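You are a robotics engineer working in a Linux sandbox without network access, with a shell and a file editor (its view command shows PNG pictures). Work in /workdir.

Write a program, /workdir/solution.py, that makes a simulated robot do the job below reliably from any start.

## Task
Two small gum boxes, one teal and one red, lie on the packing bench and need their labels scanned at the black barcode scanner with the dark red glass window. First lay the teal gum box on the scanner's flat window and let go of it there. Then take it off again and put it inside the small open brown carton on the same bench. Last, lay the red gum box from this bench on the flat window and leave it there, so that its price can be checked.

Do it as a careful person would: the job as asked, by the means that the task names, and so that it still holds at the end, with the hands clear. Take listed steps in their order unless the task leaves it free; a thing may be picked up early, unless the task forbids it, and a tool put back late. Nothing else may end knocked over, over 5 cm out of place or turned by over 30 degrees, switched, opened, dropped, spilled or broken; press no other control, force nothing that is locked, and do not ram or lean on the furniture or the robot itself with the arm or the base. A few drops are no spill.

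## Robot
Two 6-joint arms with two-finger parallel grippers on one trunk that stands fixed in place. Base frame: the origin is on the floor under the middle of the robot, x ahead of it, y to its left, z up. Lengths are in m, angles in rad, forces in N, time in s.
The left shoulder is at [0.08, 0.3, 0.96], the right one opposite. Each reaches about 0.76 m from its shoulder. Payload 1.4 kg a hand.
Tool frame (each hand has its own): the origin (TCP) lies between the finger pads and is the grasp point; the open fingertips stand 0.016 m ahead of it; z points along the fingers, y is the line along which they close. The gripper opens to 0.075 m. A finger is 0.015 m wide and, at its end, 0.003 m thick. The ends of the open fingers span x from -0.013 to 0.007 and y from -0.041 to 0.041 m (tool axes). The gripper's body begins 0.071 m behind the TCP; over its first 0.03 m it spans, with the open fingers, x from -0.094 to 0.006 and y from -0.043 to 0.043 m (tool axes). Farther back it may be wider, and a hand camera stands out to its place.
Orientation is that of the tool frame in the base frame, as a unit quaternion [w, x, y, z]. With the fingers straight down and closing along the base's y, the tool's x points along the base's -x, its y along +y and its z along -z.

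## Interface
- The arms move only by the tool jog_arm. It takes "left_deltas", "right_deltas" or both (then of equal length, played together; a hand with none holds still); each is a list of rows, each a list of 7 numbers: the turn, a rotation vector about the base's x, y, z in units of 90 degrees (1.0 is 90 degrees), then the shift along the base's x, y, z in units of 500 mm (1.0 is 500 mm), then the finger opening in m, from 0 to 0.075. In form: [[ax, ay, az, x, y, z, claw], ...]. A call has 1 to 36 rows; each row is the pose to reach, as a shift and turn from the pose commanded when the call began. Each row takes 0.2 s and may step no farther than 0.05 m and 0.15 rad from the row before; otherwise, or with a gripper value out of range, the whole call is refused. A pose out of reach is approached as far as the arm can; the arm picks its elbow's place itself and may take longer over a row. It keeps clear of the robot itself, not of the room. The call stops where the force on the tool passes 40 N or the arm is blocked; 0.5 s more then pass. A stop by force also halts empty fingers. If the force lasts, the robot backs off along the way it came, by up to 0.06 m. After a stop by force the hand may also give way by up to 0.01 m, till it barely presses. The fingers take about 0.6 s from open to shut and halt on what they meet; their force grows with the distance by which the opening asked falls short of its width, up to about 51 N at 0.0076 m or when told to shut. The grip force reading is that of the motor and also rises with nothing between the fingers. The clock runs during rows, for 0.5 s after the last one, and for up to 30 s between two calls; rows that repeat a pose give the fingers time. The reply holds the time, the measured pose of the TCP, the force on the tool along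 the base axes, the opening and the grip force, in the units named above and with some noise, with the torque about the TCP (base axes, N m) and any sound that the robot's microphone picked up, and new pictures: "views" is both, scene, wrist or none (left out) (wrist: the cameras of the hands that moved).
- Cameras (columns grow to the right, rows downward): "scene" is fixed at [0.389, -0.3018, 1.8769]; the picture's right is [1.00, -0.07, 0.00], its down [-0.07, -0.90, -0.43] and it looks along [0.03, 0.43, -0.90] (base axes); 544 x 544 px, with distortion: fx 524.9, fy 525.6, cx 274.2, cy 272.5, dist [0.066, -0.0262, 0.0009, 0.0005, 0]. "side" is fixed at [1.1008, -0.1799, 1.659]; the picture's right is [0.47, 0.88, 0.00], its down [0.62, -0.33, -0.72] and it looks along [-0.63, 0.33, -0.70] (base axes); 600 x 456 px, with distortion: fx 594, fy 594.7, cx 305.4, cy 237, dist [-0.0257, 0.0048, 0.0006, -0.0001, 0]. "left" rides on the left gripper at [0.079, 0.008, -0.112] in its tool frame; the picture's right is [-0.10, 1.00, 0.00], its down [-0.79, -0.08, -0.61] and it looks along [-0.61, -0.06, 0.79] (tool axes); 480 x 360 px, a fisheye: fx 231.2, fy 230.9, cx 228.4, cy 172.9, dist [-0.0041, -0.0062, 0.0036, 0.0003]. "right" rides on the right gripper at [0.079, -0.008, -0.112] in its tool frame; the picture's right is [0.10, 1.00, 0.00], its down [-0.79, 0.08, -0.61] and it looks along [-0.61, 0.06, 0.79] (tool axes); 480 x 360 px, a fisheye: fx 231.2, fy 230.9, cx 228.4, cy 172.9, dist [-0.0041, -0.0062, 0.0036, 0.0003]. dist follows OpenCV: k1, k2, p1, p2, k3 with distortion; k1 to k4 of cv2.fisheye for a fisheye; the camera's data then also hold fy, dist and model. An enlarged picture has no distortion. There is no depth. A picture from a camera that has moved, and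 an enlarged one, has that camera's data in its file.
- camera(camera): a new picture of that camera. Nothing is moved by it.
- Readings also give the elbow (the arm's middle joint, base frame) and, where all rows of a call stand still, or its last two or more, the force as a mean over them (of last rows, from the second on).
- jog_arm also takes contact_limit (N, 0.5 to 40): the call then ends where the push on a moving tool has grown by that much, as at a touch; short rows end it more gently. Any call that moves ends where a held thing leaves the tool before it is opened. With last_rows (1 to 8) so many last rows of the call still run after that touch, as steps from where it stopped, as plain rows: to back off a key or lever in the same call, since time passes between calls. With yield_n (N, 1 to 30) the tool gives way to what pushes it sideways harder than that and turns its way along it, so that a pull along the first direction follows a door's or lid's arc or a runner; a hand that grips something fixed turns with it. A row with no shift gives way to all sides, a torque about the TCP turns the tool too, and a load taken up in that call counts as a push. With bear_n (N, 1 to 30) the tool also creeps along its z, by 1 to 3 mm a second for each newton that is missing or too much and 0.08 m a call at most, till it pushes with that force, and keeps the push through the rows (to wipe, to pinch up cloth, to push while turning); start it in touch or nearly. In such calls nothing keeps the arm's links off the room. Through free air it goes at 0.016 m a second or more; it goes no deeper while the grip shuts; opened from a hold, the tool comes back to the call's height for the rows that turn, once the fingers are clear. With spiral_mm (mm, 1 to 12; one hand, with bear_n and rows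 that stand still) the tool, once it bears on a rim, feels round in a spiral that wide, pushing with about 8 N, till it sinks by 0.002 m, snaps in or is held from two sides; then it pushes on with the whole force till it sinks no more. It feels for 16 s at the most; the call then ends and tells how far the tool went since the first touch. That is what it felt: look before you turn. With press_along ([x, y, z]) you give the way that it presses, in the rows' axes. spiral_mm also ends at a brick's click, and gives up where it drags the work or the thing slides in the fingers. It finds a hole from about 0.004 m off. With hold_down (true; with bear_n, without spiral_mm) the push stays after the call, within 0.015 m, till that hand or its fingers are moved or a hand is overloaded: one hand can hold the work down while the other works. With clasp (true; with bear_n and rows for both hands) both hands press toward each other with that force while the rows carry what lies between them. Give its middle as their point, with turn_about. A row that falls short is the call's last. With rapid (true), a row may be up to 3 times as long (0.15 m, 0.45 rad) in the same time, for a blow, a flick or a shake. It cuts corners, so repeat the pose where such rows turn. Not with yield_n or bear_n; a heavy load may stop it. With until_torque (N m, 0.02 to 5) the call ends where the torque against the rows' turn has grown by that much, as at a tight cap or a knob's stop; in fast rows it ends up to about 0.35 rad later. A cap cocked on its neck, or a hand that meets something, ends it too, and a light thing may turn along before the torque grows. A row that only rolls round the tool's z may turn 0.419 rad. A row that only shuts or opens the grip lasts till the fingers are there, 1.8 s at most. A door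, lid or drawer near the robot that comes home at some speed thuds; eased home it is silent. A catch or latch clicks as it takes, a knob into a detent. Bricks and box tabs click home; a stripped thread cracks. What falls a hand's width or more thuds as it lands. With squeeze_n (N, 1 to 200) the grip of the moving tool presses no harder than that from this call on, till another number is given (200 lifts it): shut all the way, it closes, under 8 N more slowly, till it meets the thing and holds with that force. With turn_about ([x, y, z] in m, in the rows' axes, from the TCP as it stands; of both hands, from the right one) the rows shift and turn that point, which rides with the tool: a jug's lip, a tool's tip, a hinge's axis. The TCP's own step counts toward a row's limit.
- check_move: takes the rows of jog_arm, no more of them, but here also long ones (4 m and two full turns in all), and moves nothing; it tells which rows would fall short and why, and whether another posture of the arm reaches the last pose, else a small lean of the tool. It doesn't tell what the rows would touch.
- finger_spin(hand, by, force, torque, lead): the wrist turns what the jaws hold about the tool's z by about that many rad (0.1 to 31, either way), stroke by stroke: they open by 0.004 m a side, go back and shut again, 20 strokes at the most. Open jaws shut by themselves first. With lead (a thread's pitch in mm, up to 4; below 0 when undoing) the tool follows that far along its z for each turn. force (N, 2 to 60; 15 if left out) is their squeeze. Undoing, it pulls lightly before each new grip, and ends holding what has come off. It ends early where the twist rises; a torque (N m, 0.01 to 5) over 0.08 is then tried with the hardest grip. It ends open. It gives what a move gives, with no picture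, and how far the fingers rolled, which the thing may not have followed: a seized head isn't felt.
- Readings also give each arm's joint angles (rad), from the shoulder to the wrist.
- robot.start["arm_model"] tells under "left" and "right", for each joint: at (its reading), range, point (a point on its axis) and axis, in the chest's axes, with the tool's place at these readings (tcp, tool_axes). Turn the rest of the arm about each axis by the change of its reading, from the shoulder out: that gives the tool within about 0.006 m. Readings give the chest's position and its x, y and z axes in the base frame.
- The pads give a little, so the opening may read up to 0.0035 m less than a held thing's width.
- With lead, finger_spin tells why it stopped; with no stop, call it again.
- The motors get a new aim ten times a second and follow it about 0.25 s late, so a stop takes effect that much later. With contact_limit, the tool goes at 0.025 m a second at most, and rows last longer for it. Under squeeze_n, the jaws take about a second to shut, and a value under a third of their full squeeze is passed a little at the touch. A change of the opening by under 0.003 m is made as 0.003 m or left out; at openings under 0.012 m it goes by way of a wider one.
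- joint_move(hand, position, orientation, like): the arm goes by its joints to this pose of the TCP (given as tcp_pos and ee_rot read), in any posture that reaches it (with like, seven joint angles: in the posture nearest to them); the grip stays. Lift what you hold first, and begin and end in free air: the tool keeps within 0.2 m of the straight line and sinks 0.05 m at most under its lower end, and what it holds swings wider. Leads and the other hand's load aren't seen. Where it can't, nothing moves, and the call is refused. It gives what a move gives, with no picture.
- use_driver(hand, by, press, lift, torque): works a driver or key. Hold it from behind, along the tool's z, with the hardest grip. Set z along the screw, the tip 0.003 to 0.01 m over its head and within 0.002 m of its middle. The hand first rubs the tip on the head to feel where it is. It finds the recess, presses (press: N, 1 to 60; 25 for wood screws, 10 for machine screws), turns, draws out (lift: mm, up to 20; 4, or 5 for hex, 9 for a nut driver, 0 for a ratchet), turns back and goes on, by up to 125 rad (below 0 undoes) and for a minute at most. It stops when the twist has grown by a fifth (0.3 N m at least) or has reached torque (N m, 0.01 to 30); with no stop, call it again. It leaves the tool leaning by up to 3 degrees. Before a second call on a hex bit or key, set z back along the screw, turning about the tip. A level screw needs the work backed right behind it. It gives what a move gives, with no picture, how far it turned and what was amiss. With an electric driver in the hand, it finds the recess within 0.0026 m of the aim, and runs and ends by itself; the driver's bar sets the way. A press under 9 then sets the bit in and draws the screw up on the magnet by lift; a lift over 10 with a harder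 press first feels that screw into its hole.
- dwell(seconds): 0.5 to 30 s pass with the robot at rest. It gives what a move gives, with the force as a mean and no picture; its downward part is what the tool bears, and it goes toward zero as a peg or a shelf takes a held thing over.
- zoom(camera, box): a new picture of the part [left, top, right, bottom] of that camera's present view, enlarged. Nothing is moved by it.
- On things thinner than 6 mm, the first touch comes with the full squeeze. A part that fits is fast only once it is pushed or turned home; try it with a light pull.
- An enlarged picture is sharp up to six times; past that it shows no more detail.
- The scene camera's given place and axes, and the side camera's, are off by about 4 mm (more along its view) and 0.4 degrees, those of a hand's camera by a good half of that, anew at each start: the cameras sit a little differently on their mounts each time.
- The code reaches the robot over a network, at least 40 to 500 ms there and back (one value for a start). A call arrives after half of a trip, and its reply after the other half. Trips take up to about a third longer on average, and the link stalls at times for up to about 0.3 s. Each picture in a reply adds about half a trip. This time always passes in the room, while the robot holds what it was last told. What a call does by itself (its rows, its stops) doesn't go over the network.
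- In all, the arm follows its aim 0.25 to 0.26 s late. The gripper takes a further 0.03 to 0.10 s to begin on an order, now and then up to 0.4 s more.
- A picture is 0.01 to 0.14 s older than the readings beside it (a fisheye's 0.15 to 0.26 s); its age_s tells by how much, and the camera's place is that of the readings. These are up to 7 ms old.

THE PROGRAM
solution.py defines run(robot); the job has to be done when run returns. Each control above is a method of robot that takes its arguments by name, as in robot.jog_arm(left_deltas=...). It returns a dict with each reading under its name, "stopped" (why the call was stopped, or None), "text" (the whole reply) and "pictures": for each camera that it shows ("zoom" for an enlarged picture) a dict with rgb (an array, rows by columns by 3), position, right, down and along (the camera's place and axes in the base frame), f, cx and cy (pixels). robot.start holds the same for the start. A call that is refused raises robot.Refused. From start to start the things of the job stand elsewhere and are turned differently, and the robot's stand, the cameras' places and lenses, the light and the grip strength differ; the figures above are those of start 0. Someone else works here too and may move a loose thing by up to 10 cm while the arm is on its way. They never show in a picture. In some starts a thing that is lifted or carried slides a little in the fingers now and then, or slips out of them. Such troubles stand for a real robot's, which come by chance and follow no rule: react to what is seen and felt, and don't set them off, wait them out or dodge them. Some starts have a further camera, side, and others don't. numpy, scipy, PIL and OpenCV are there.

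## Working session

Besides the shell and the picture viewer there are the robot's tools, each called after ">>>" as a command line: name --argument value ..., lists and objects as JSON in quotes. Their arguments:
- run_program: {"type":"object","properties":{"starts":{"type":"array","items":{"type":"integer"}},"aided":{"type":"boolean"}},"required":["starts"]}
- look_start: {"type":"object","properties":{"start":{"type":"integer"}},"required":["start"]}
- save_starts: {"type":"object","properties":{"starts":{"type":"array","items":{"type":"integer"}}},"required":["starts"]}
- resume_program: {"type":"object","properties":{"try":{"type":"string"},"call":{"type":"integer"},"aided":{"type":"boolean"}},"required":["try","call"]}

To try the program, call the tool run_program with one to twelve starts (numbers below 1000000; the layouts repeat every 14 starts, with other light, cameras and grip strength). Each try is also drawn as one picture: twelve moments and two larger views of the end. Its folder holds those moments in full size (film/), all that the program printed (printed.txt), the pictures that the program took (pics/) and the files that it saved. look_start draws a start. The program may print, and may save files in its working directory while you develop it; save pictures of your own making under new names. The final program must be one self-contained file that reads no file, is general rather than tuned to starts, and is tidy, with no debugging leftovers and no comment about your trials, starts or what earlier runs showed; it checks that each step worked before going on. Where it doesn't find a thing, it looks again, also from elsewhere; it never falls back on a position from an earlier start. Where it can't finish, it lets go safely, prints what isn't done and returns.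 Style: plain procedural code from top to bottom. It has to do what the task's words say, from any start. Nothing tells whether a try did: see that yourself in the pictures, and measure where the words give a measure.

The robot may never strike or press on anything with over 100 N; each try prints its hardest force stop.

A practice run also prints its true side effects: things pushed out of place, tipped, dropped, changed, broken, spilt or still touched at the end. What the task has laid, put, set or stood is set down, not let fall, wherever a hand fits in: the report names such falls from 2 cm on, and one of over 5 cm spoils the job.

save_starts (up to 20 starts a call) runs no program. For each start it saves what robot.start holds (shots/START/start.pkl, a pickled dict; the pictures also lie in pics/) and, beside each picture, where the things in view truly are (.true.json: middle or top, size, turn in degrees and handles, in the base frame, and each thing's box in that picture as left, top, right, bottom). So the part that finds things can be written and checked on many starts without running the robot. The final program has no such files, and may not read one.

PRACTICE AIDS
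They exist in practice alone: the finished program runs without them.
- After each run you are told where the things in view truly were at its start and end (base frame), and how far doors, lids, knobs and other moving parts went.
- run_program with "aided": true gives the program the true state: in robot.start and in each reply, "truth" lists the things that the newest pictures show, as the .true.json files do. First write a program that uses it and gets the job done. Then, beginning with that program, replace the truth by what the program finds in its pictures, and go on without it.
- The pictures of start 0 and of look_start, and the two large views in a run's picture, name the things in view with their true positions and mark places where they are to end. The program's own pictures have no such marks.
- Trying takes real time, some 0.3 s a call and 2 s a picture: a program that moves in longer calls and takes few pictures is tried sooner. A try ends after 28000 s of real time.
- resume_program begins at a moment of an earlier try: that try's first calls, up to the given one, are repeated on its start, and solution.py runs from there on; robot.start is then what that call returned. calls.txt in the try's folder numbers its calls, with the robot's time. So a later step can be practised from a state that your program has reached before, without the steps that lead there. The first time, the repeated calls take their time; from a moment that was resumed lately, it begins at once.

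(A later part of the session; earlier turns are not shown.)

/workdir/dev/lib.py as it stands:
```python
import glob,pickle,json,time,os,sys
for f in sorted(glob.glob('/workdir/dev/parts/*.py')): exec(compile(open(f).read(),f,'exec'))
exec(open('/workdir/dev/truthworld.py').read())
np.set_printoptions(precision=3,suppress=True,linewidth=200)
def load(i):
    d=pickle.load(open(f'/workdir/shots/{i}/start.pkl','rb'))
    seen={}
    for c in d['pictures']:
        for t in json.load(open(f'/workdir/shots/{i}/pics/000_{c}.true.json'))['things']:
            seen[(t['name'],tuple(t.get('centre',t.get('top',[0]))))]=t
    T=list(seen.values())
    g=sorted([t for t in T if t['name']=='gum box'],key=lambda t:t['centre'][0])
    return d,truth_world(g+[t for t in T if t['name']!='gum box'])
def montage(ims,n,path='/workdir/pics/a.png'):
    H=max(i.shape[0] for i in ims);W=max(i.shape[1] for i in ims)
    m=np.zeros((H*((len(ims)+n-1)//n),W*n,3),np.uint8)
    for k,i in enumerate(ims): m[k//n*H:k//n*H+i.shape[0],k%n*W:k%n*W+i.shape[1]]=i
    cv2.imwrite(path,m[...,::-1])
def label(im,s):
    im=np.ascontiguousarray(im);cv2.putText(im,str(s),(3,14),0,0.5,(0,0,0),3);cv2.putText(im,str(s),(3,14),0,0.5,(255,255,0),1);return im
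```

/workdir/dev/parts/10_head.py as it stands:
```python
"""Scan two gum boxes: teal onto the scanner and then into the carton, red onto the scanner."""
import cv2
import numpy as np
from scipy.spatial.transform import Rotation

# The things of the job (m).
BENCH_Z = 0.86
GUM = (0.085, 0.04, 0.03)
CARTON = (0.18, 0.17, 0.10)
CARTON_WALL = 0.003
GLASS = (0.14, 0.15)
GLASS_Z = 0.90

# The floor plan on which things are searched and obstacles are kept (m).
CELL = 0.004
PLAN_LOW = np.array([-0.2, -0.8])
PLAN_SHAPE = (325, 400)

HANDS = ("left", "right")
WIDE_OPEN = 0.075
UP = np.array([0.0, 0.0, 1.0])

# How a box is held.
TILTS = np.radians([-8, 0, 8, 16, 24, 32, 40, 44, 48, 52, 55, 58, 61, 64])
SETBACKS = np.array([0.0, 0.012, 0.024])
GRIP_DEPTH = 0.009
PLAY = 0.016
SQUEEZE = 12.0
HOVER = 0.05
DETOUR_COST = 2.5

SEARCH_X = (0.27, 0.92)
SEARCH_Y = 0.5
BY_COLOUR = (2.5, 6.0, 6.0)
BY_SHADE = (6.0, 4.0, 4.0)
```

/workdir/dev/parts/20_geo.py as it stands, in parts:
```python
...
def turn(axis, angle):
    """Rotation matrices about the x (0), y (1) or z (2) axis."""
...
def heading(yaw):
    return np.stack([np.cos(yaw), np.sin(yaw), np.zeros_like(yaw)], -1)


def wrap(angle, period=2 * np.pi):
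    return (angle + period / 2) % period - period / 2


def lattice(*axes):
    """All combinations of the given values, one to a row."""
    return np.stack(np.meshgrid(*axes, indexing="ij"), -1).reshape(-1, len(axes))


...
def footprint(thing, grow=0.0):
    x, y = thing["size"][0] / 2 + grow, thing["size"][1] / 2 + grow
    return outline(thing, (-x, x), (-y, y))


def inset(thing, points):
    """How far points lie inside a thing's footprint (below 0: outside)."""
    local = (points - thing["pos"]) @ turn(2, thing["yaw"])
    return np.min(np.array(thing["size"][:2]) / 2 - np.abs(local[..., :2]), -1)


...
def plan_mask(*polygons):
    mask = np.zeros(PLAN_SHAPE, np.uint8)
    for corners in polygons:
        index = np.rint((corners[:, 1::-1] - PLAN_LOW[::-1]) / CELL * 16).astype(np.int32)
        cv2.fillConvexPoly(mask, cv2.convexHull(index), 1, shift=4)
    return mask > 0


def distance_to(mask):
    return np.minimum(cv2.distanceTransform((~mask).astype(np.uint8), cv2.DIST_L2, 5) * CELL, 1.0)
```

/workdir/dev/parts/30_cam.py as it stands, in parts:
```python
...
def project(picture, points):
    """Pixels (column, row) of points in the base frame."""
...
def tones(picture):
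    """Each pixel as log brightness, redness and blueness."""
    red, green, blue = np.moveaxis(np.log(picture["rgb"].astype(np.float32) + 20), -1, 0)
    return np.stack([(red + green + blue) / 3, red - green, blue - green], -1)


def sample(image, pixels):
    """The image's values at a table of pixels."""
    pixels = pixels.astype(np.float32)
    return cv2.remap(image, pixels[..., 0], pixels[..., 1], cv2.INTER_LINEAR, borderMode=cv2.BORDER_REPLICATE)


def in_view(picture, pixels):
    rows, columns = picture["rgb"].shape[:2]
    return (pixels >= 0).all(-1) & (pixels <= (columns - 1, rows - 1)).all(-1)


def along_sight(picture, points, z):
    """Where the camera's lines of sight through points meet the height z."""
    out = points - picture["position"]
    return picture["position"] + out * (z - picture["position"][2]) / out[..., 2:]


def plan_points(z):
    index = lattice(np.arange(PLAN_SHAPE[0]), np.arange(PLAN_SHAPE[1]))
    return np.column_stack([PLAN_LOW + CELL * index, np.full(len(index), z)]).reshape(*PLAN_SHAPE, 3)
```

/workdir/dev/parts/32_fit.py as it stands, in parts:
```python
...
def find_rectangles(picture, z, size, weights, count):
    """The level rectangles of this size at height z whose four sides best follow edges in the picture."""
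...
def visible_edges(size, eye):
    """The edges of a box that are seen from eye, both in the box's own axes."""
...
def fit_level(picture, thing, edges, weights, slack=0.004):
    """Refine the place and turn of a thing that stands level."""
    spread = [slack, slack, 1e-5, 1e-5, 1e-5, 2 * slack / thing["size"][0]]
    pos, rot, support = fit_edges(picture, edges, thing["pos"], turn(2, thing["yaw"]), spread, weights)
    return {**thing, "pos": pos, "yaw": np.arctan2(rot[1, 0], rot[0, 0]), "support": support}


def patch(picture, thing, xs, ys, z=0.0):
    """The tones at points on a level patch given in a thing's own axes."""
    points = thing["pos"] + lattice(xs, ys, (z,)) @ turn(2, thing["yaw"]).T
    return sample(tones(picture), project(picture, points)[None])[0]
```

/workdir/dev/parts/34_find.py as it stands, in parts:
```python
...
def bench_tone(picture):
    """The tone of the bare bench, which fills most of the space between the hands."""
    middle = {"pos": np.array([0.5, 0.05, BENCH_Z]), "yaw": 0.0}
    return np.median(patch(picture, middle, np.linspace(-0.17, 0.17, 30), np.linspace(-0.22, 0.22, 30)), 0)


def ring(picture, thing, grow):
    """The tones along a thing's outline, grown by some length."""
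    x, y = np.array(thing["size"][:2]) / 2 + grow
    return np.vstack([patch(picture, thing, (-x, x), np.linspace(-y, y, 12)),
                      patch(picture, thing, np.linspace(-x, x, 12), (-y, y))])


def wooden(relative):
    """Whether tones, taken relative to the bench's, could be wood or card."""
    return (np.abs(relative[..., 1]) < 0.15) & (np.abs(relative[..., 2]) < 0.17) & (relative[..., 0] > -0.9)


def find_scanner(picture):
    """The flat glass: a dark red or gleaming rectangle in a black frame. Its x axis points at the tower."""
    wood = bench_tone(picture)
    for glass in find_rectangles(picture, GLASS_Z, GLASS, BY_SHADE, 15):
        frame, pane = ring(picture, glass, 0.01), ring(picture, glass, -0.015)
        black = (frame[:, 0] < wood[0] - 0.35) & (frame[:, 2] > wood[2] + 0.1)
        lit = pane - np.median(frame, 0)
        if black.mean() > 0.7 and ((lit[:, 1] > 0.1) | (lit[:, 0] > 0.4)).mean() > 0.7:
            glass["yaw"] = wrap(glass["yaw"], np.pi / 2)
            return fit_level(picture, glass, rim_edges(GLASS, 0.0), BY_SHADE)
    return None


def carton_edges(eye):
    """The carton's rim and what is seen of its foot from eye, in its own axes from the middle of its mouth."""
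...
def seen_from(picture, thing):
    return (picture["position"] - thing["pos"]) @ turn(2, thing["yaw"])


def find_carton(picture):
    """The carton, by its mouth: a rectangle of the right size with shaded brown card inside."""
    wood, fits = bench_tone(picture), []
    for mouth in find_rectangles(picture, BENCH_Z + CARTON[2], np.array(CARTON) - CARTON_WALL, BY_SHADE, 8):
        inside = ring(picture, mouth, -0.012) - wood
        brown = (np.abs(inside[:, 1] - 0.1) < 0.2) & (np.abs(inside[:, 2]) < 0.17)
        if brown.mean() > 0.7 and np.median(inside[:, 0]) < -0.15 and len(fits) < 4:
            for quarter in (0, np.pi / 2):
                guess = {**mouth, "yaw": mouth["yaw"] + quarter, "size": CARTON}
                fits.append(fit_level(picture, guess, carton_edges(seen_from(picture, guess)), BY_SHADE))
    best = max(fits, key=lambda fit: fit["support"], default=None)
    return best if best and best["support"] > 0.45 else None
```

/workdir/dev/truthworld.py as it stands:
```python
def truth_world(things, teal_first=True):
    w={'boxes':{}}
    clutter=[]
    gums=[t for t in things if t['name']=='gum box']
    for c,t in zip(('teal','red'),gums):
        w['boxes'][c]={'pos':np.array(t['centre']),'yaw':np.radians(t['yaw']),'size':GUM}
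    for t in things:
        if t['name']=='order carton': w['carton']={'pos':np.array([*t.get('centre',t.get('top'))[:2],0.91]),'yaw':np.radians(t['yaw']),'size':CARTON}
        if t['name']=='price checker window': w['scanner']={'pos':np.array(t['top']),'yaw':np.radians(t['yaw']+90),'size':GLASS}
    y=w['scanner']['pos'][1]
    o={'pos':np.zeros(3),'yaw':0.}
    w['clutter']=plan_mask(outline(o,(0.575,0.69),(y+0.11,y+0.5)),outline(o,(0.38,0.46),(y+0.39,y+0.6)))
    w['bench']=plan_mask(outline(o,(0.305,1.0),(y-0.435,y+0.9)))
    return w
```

View /workdir/pics/a.png

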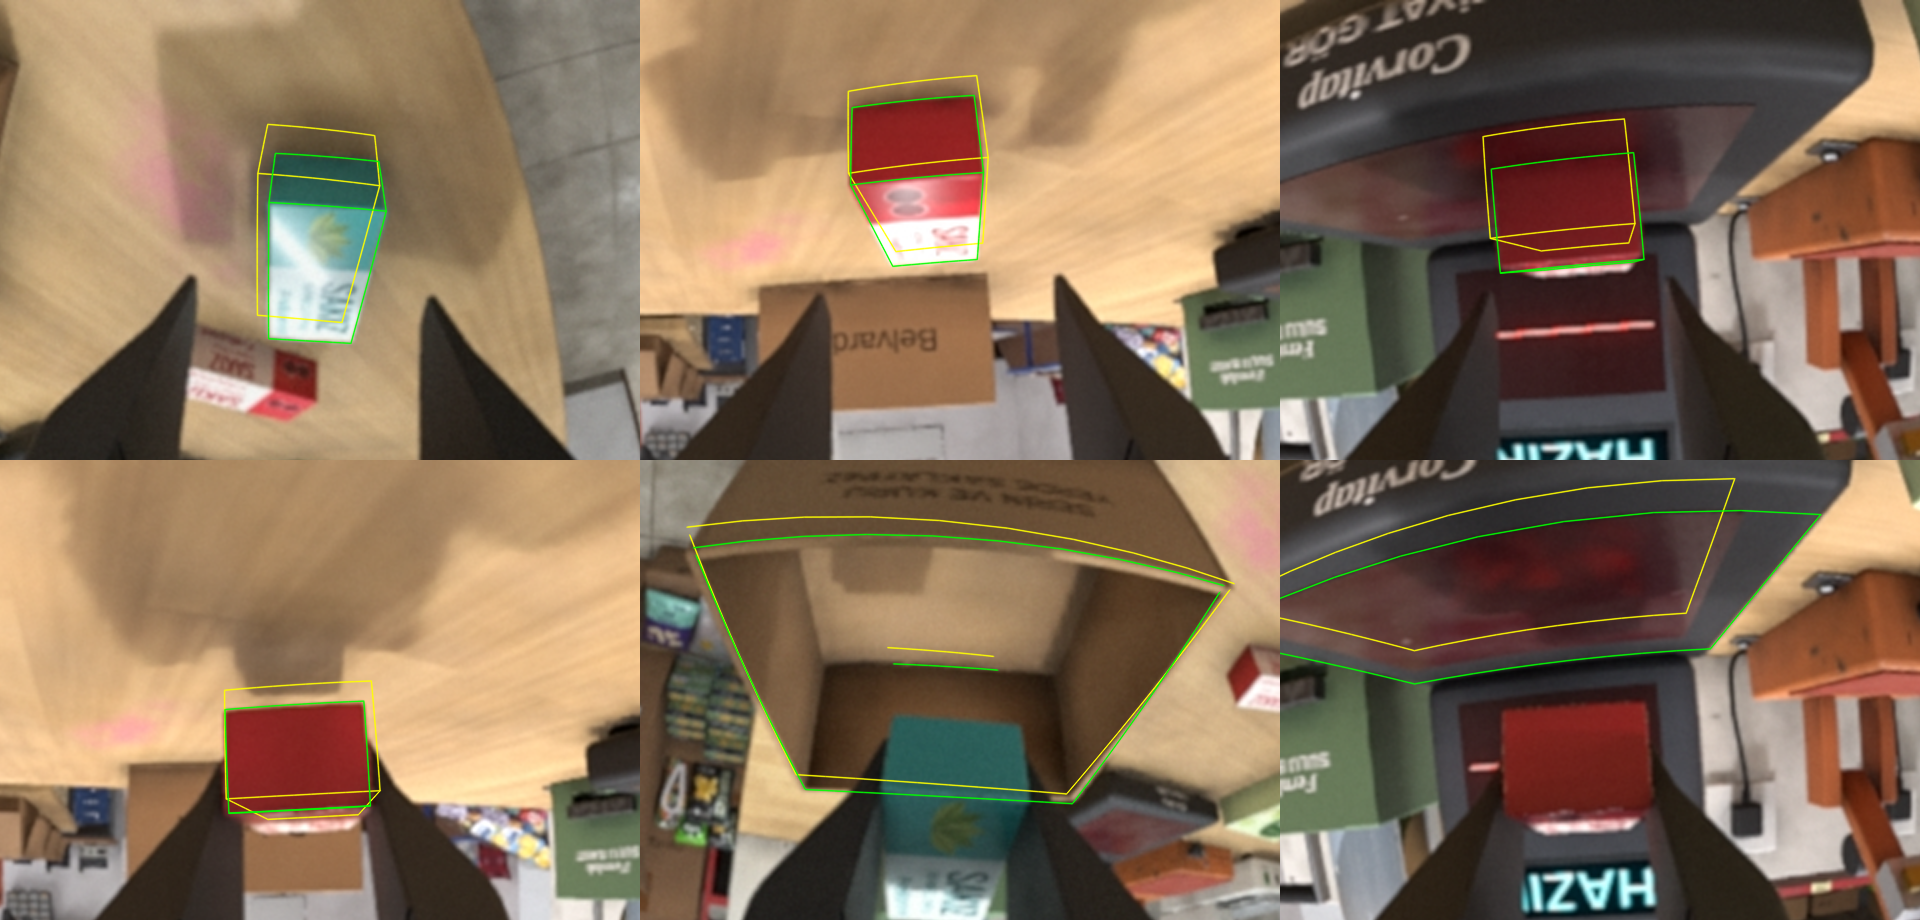

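```bash
cd /workdir
python3 - <<'E'
import re
p='/workdir/dev/parts/34_find.py';s=open(p).read()
s=s.replace('''    middle = {"pos": np.array([0.5, 0.05, BENCH_Z]), "yaw": 0.0}
    return np.median(patch(picture, middle, np.linspace(-0.17, 0.17, 30), np.linspace(-0.22, 0.22, 30)), 0)
''','''    pixels = project(picture, lattice(np.linspace(0.33, 0.67, 30), np.linspace(-0.17, 0.27, 30), (BENCH_Z,)))
    seen = sample(tones(picture), pixels[None])[0]
    if in_view(picture, pixels).any():
        seen = seen[in_view(picture, pixels)]
    return np.median(seen[seen[:, 0] >= np.percentile(seen[:, 0], 30)], 0)
''')
s=s.replace("frame[:, 0] < wood[0] - 0.35","frame[:, 0] < wood[0] - 0.15")
s=s.replace("carton_edges(seen_from(picture, guess)), BY_SHADE))","carton_edges(seen_from(picture, guess)), BY_SHADE, 0.006))")
s+='''
def carton_is_filled(picture, carton):
    """Whether something that is not brown shows through the carton's mouth."""
    inside = patch(picture, carton, *(np.linspace(-0.075, 0.075, 40),) * 2)
    off = inside - np.median(inside, 0)
    return (off[:, 2] > 0.15).mean() > 0.02


def scanner_deck(scanner):
    return {**scanner, "pos": scanner["pos"] + 0.03 * heading(scanner["yaw"]), "size": (0.25, 0.2)}


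def place_under(world, point):
    """The name and the height of what bears a box at this point."""
    if inset(scanner_deck(world["scanner"]), point) > 0:
        return "scanner", GLASS_Z
    if inset(world["carton"], point) > 0:
        return "carton", BENCH_Z + CARTON_WALL
    return "bench", BENCH_Z


def tint_of(picture, pos, rot, size):
    """How red (above 0) or teal (below 0) a box's coloured end is beside its white part."""
    image, half, long = tones(picture), np.array(size) / 2, int(np.argmax(size))
    eye = (picture["position"] - pos) @ rot
    tint = 0.0
    for axis in set(range(3)) - {long}:
        if abs(eye[axis]) - half[axis] > 0.12 * np.linalg.norm(eye):
            bands = []
            for low, high in ((-0.9, -0.35), (-0.17, 0.17), (0.35, 0.9)):
                spans = [np.linspace(-0.7, 0.7, 7)] * 3
                spans[long], spans[axis] = np.linspace(low, high, 7), (np.sign(eye[axis]),)
                pixels = project(picture, pos + (lattice(*spans) * half) @ rot.T)
                bands.append(np.median(sample(image, pixels[None])[0, :, 1]))
            tint = max(tint, bands[0] + bands[2] - 2 * bands[1], key=abs)
    return tint


def find_boxes(picture, world, sizes):
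    """The gum boxes in a picture, the surest first, resting in one of the ways that sizes give."""
    wood, found = bench_tone(picture), []
    for size in sizes:
        for top in find_rectangles(picture, BENCH_Z + size[2], size, BY_COLOUR, 8):
            place, floor = place_under(world, along_sight(picture, top["pos"], GLASS_Z + size[2]))
            if place != "scanner":
                place, floor = place_under(world, top["pos"])
            box = {**top, "pos": along_sight(picture, top["pos"], floor + size[2]) - size[2] / 2 * UP}
            box = fit_level(picture, box, visible_edges(size, seen_from(picture, box)), BY_COLOUR, 0.003)
            face = patch(picture, box, *(np.linspace(-0.42, 0.42, 9) * side for side in size[:2]), size[2] / 2) - wood
            printed = (face[:, 2] > 0.1) & (face[:, 0] > -0.7)
            pale = printed & (face[:, 0] > -0.3) & (np.abs(face[:, 1] + 0.1) < 0.25)
            around = ring(picture, box, 0.016) - wood
            alone = wooden(around) | (around[:, 0] < -0.2) | (place != "bench")
            if (box["support"] > 0.66 and printed.mean() > 0.7 and alone.mean() > 0.7
                    and (pale.mean() > 0.25 or size[2] > size[0])):
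                found.append({**box, "tint": tint_of(picture, box["pos"], turn(2, box["yaw"]), size)})
    boxes = []
    for box in sorted(found, key=lambda box: -box["support"] - 0.04 * (box["size"] == GUM)):
        if all(inset(other, box["pos"]) < -0.01 for other in boxes):
            boxes.append(box)
    return boxes


def map_bench(picture, world):
    """Floor plans of the bench where it is seen to be bare, and of the other things that stand on it."""
    def shadow(thing, top, grow):
        corners = footprint(thing, grow)
        return np.vstack([along_sight(picture, corners * (1, 1, 0) + z * UP, BENCH_Z) for z in (BENCH_Z, top)])

    def opened(mask, width):
        return cv2.morphologyEx(mask.astype(np.uint8), cv2.MORPH_OPEN, np.ones((width, width), np.uint8)) > 0

    pixels = project(picture, plan_points(BENCH_Z))
    plan = sample(tones(picture), pixels) - bench_tone(picture)
    boxes = plan_mask(*(shadow(box, box["pos"][2] + box["size"][2] / 2, 0.01) for box in world["boxes"].values()))
    fixed = plan_mask(shadow(world["carton"], BENCH_Z + CARTON[2], 0.008),
                      shadow(scanner_deck(world["scanner"]), GLASS_Z, 0.008))
    wood = wooden(plan) & in_view(picture, pixels) & ~fixed
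    _, labels, stats, _ = cv2.connectedComponentsWithStats(opened(wood & (plan[..., 0] > -0.45), 5).astype(np.uint8))
    top = plan_mask(plan_points(BENCH_Z)[labels == 1 + stats[1:, cv2.CC_STAT_AREA].argmax()])
    rough = cv2.morphologyEx(plan, cv2.MORPH_GRADIENT, np.ones((3, 3), np.uint8)) @ np.float32(BY_COLOUR) > 2.2
    other = opened(~wood & ~fixed & ~boxes & (distance_to(~top) > 0.012), 3)
    count, labels = cv2.connectedComponents(other.astype(np.uint8))
    clutter = other & (np.bincount(labels[rough], minlength=count) > 12)[labels]
    return top & ~clutter & ~fixed & in_view(picture, pixels), clutter

'''
open(p,'w').write(s)
E
cat >> dev/parts/10_head.py <<'E'
LYING = (GUM, (GUM[0], GUM[2], GUM[1]))
STANDING = ((GUM[1], GUM[2], GUM[0]),)

E
cat > dev/t7.py <<'E'
exec(open('/workdir/dev/lib.py').read())
ims=[]
for i in range(int(sys.argv[1]),int(sys.argv[2])):
    d,w=load(i);p=d['pictures'][sys.argv[3]];t0=time.time()
    W={'scanner':find_scanner(p),'carton':find_carton(p)}
    if not W['scanner'] or not W['carton']: print(i,'MISSING',[k for k in W if W[k] is None]);W={k:W[k] or w[k] for k in W}
    bs=find_boxes(p,W,LYING)
    s=f"{i} "
    bad=np.linalg.norm((W['carton']['pos']-w['carton']['pos'])[:2])>0.02 or abs(wrap(W['carton']['yaw']-w['carton']['yaw'],np.pi))>0.05
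    if bad: s+='CARTON '
    for b in bs:
        n=[c for c,t in w['boxes'].items() if np.linalg.norm(t['pos']-b['pos'])<0.022]
        s+=f"| {n[0] if n else 'FALSE'+str(b['pos'])} {b['support']:.2f} {b['tint']:.2f} {'' if b['size']==GUM else 'SIDE'}"
    print(s)
    W['boxes']=dict(enumerate(bs))
    bench,cl=map_bench(p,W)
    im=sample(p['rgb'],project(p,plan_points(0.86))).copy()
    im[bench]=im[bench]*0.6+np.array([0,100,0]);im[cl]=im[cl]*0.4+np.array([150,0,150])
    ims.append(label(im[110:290,90:340][::-1,::-1],i))
montage(ims,7,f'/workdir/pics/b{sys.argv[1]}.png')
E
export OMP_NUM_THREADS=1; (python3 dev/t7.py 0 40 scene > /tmp/a.txt &  python3 dev/t7.py 40 80 scene > /tmp/b.txt; wait); paste /tmp/a.txt /tmp/b.txt
```

```text
0 | teal 0.90 -0.48 | red 0.89 0.92 	40 | red 0.88 0.64 | teal 0.86 -0.03 
1 | teal 0.91 -0.24 | red 0.87 0.41 	41 CARTON | teal 0.92 -0.51 | red 0.84 0.50 
2 | red 0.89 0.84 | teal 0.88 -0.42 	42 | red 0.92 1.04 | teal 0.89 -0.61 
3 | teal 0.91 -0.49 | red 0.81 0.31 	43 | teal 0.88 -0.47 | red 0.84 0.45 
4 | red 0.86 0.53 | teal 0.83 0.02 	44 | red 0.91 0.91 | teal 0.90 -0.51 
5 | teal 0.93 -0.44 | red 0.84 0.72 	45 | teal 0.92 -0.43 | red 0.85 0.30 
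6 | teal 0.89 -0.50 	46 | teal 0.88 -0.28 | red 0.79 0.05 
7 | red 0.82 1.02 | teal 0.80 -0.55 	47 | teal 0.92 -0.55 | red 0.86 1.05 
8 | teal 0.91 -0.54 | red 0.88 0.98 	48 | teal 0.94 -0.51 | red 0.71 0.57 SIDE
9 | teal 0.88 -0.51 | red 0.77 0.24 	49 | teal 0.85 -0.57 | red 0.84 0.86 
10 | teal 0.92 -0.51 | red 0.83 0.50 	50 | teal 0.93 -0.44 | red 0.90 0.63 
11 | red 0.85 0.93 | teal 0.84 -0.17 	51 | red 0.90 0.66 | teal 0.79 -0.00 
12 | red 0.93 0.89 | teal 0.89 -0.17 	52 | red 0.90 0.68 | teal 0.86 -0.63 
13 | red 0.92 0.89 | teal 0.84 -0.32 	53 | red 0.91 0.71 | teal 0.91 -0.24 
14 | teal 0.91 -0.46 | red 0.86 0.55 	54 | teal 0.90 -0.58 | red 0.89 1.12 
15 | teal 0.88 -0.46 | red 0.80 0.14 	55 | red 0.94 0.88 | teal 0.88 -0.01 
16 | teal 0.87 -0.54 | red 0.87 0.87 	56 | red 0.92 0.93 | teal 0.86 -0.49 
17 | teal 0.91 -0.47 | red 0.85 0.47 	57 | teal 0.88 -0.52 | red 0.77 0.14 
18 | red 0.86 0.51 | teal 0.82 0.03 	58 | red 0.92 0.97 | teal 0.89 -0.53 
19 | teal 0.90 -0.59 | red 0.84 0.94 	59 | teal 0.89 -0.35 | red 0.80 0.74 
20 | teal 0.93 -0.56 	60 | teal 0.89 -0.18 | red 0.82 0.35 
21 | teal 0.84 -0.56 | red 0.83 0.57 	61 | teal 0.93 -0.47 | red 0.84 0.71 
22 | red 0.93 1.26 | teal 0.80 -0.51 	62 | teal 0.94 -0.52 | red 0.73 0.19 SIDE
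23 | teal 0.83 -0.29 | red 0.77 0.34 	63 | red 0.89 0.84 | teal 0.85 -0.51 
24 | teal 0.91 -0.41 | red 0.78 0.24 	64 | red 0.91 0.87 | teal 0.91 -0.41 
25 | teal 0.92 -0.30 | red 0.90 0.72 	65 | red 0.85 0.70 | teal 0.81 -0.52 | FALSE[ 0.563 -0.297  0.875] 0.67 0.00 
26 | teal 0.93 -0.40 | red 0.90 0.76 	66 | teal 0.92 -0.64 | red 0.81 0.86 
27 | red 0.85 0.49 | teal 0.84 -0.01 	67 | red 0.77 0.67 | teal 0.69 -0.02 
28 | teal 0.90 -0.46 | red 0.82 0.41 	68 | red 0.94 0.88 | teal 0.89 -0.14 
29 | red 0.83 0.43 | teal 0.80 -0.01 	69 | red 0.91 0.74 | teal 0.79 -0.01 
30 | red 0.90 1.00 | teal 0.87 -0.52 	70 | teal 0.83 -0.24 | red 0.81 0.44 
31 | teal 0.93 -0.39 | red 0.83 0.74 	71 | red 0.90 0.68 | teal 0.79 -0.16 
32 | red 0.81 0.33 | teal 0.76 -0.02 	72 | teal 0.91 -0.53 | red 0.87 0.95 
33 | teal 0.93 -0.56 | red 0.85 0.81 	73 | teal 0.86 -0.29 | red 0.83 0.58 
34 | teal 0.91 -0.48 | red 0.71 0.24 	74 | red 0.86 0.59 | teal 0.77 0.05 
35 | teal 0.86 -0.41 | red 0.82 0.90 	75 | teal 0.94 -0.56 | red 0.81 0.62 
36 | red 0.92 1.12 | teal 0.82 -0.60 	76 | teal 0.89 -0.51 
37 | red 0.87 0.66 | teal 0.85 -0.52 	77 | teal 0.90 -0.48 | red 0.84 0.02 
38 | teal 0.90 -0.40 | red 0.76 0.18 	78 | red 0.94 1.11 | teal 0.79 -0.45 
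39 | red 0.84 0.90 | teal 0.82 0.03 	79 | teal 0.87 -0.57 | red 0.79 0.15 
```

View /workdir/pics/b40.png

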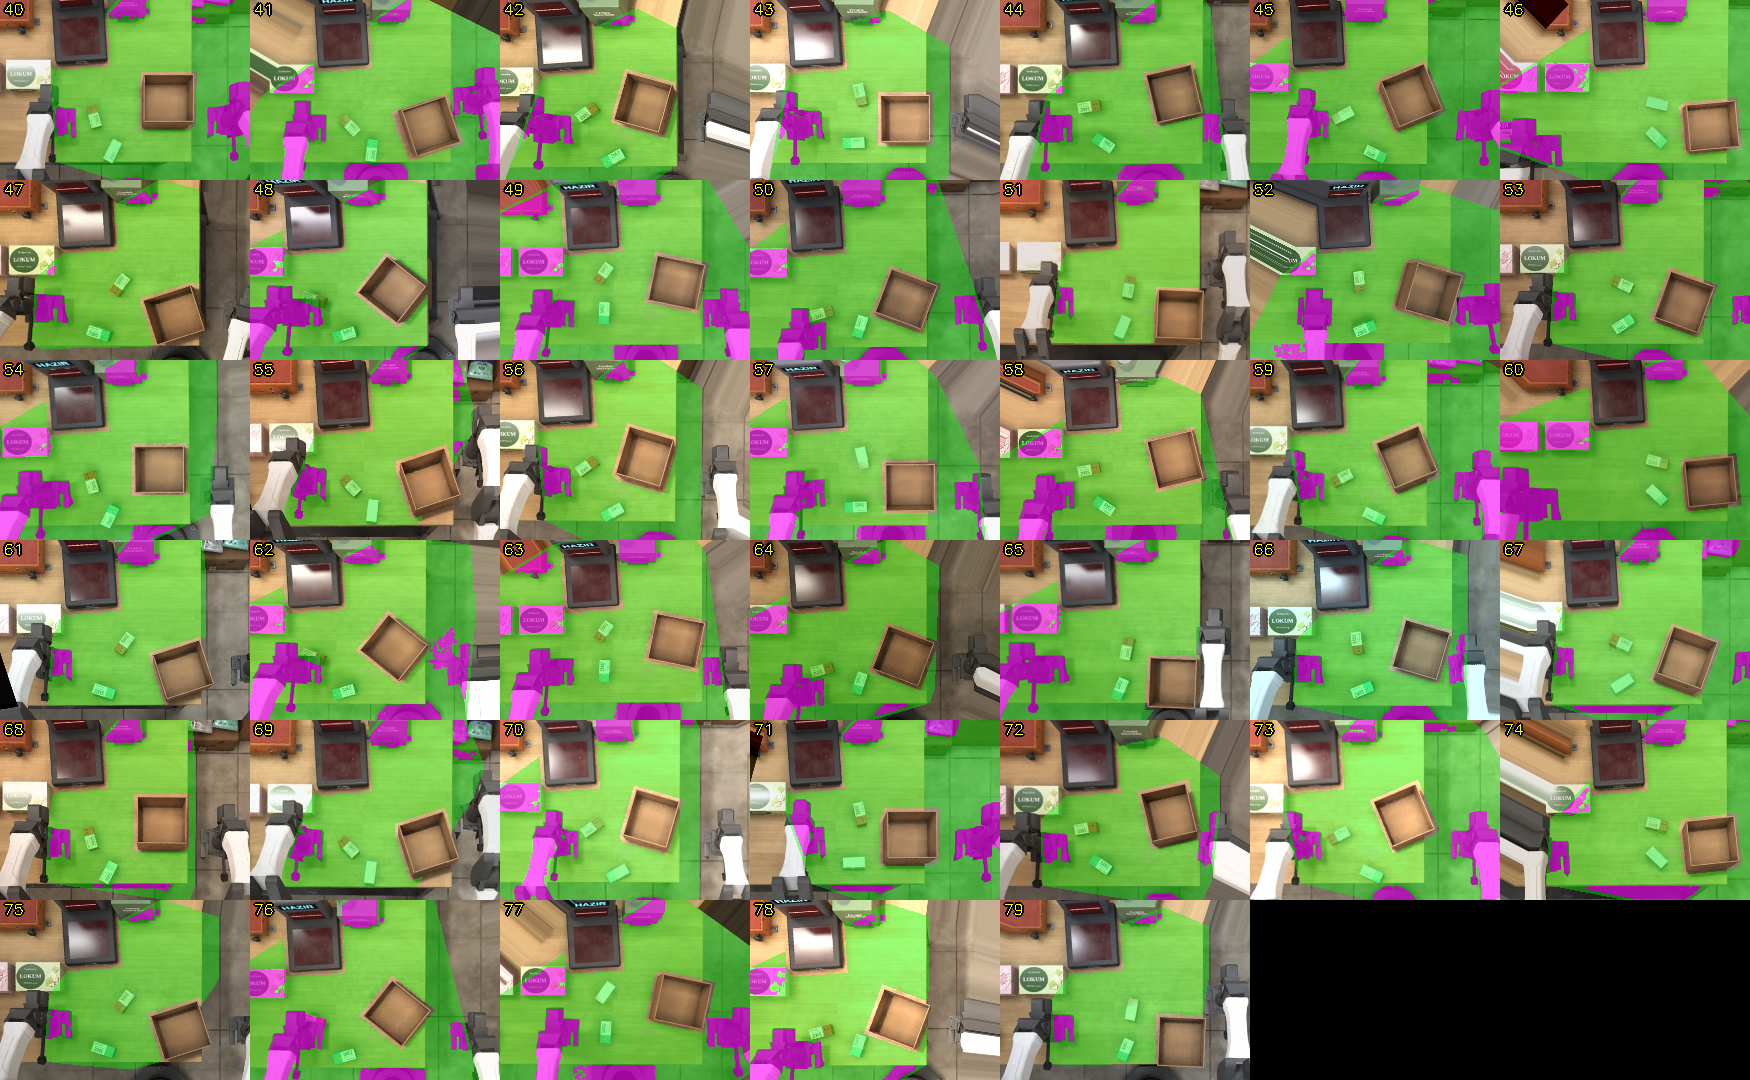

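```bash
cd /workdir; ls; ls dev dev/parts; wc -l dev/parts/*.py
```

```text
dev
pics
runs
shots
solution.py
start0
dev:
exp1.py
geo.py
lib.py
parts
t1.py
t2.py
t3.py
t4.py
t5.py
t6.py
t7.py
truthworld.py

dev/parts:
10_head.py
20_geo.py
30_cam.py
32_fit.py
34_find.py
40_kin.py
50_plan.py
60_move.py
   39 dev/parts/10_head.py
   61 dev/parts/20_geo.py
   49 dev/parts/30_cam.py
  107 dev/parts/32_fit.py
  156 dev/parts/34_find.py
   96 dev/parts/40_kin.py
  179 dev/parts/50_plan.py
   45 dev/parts/60_move.py
  732 total
```

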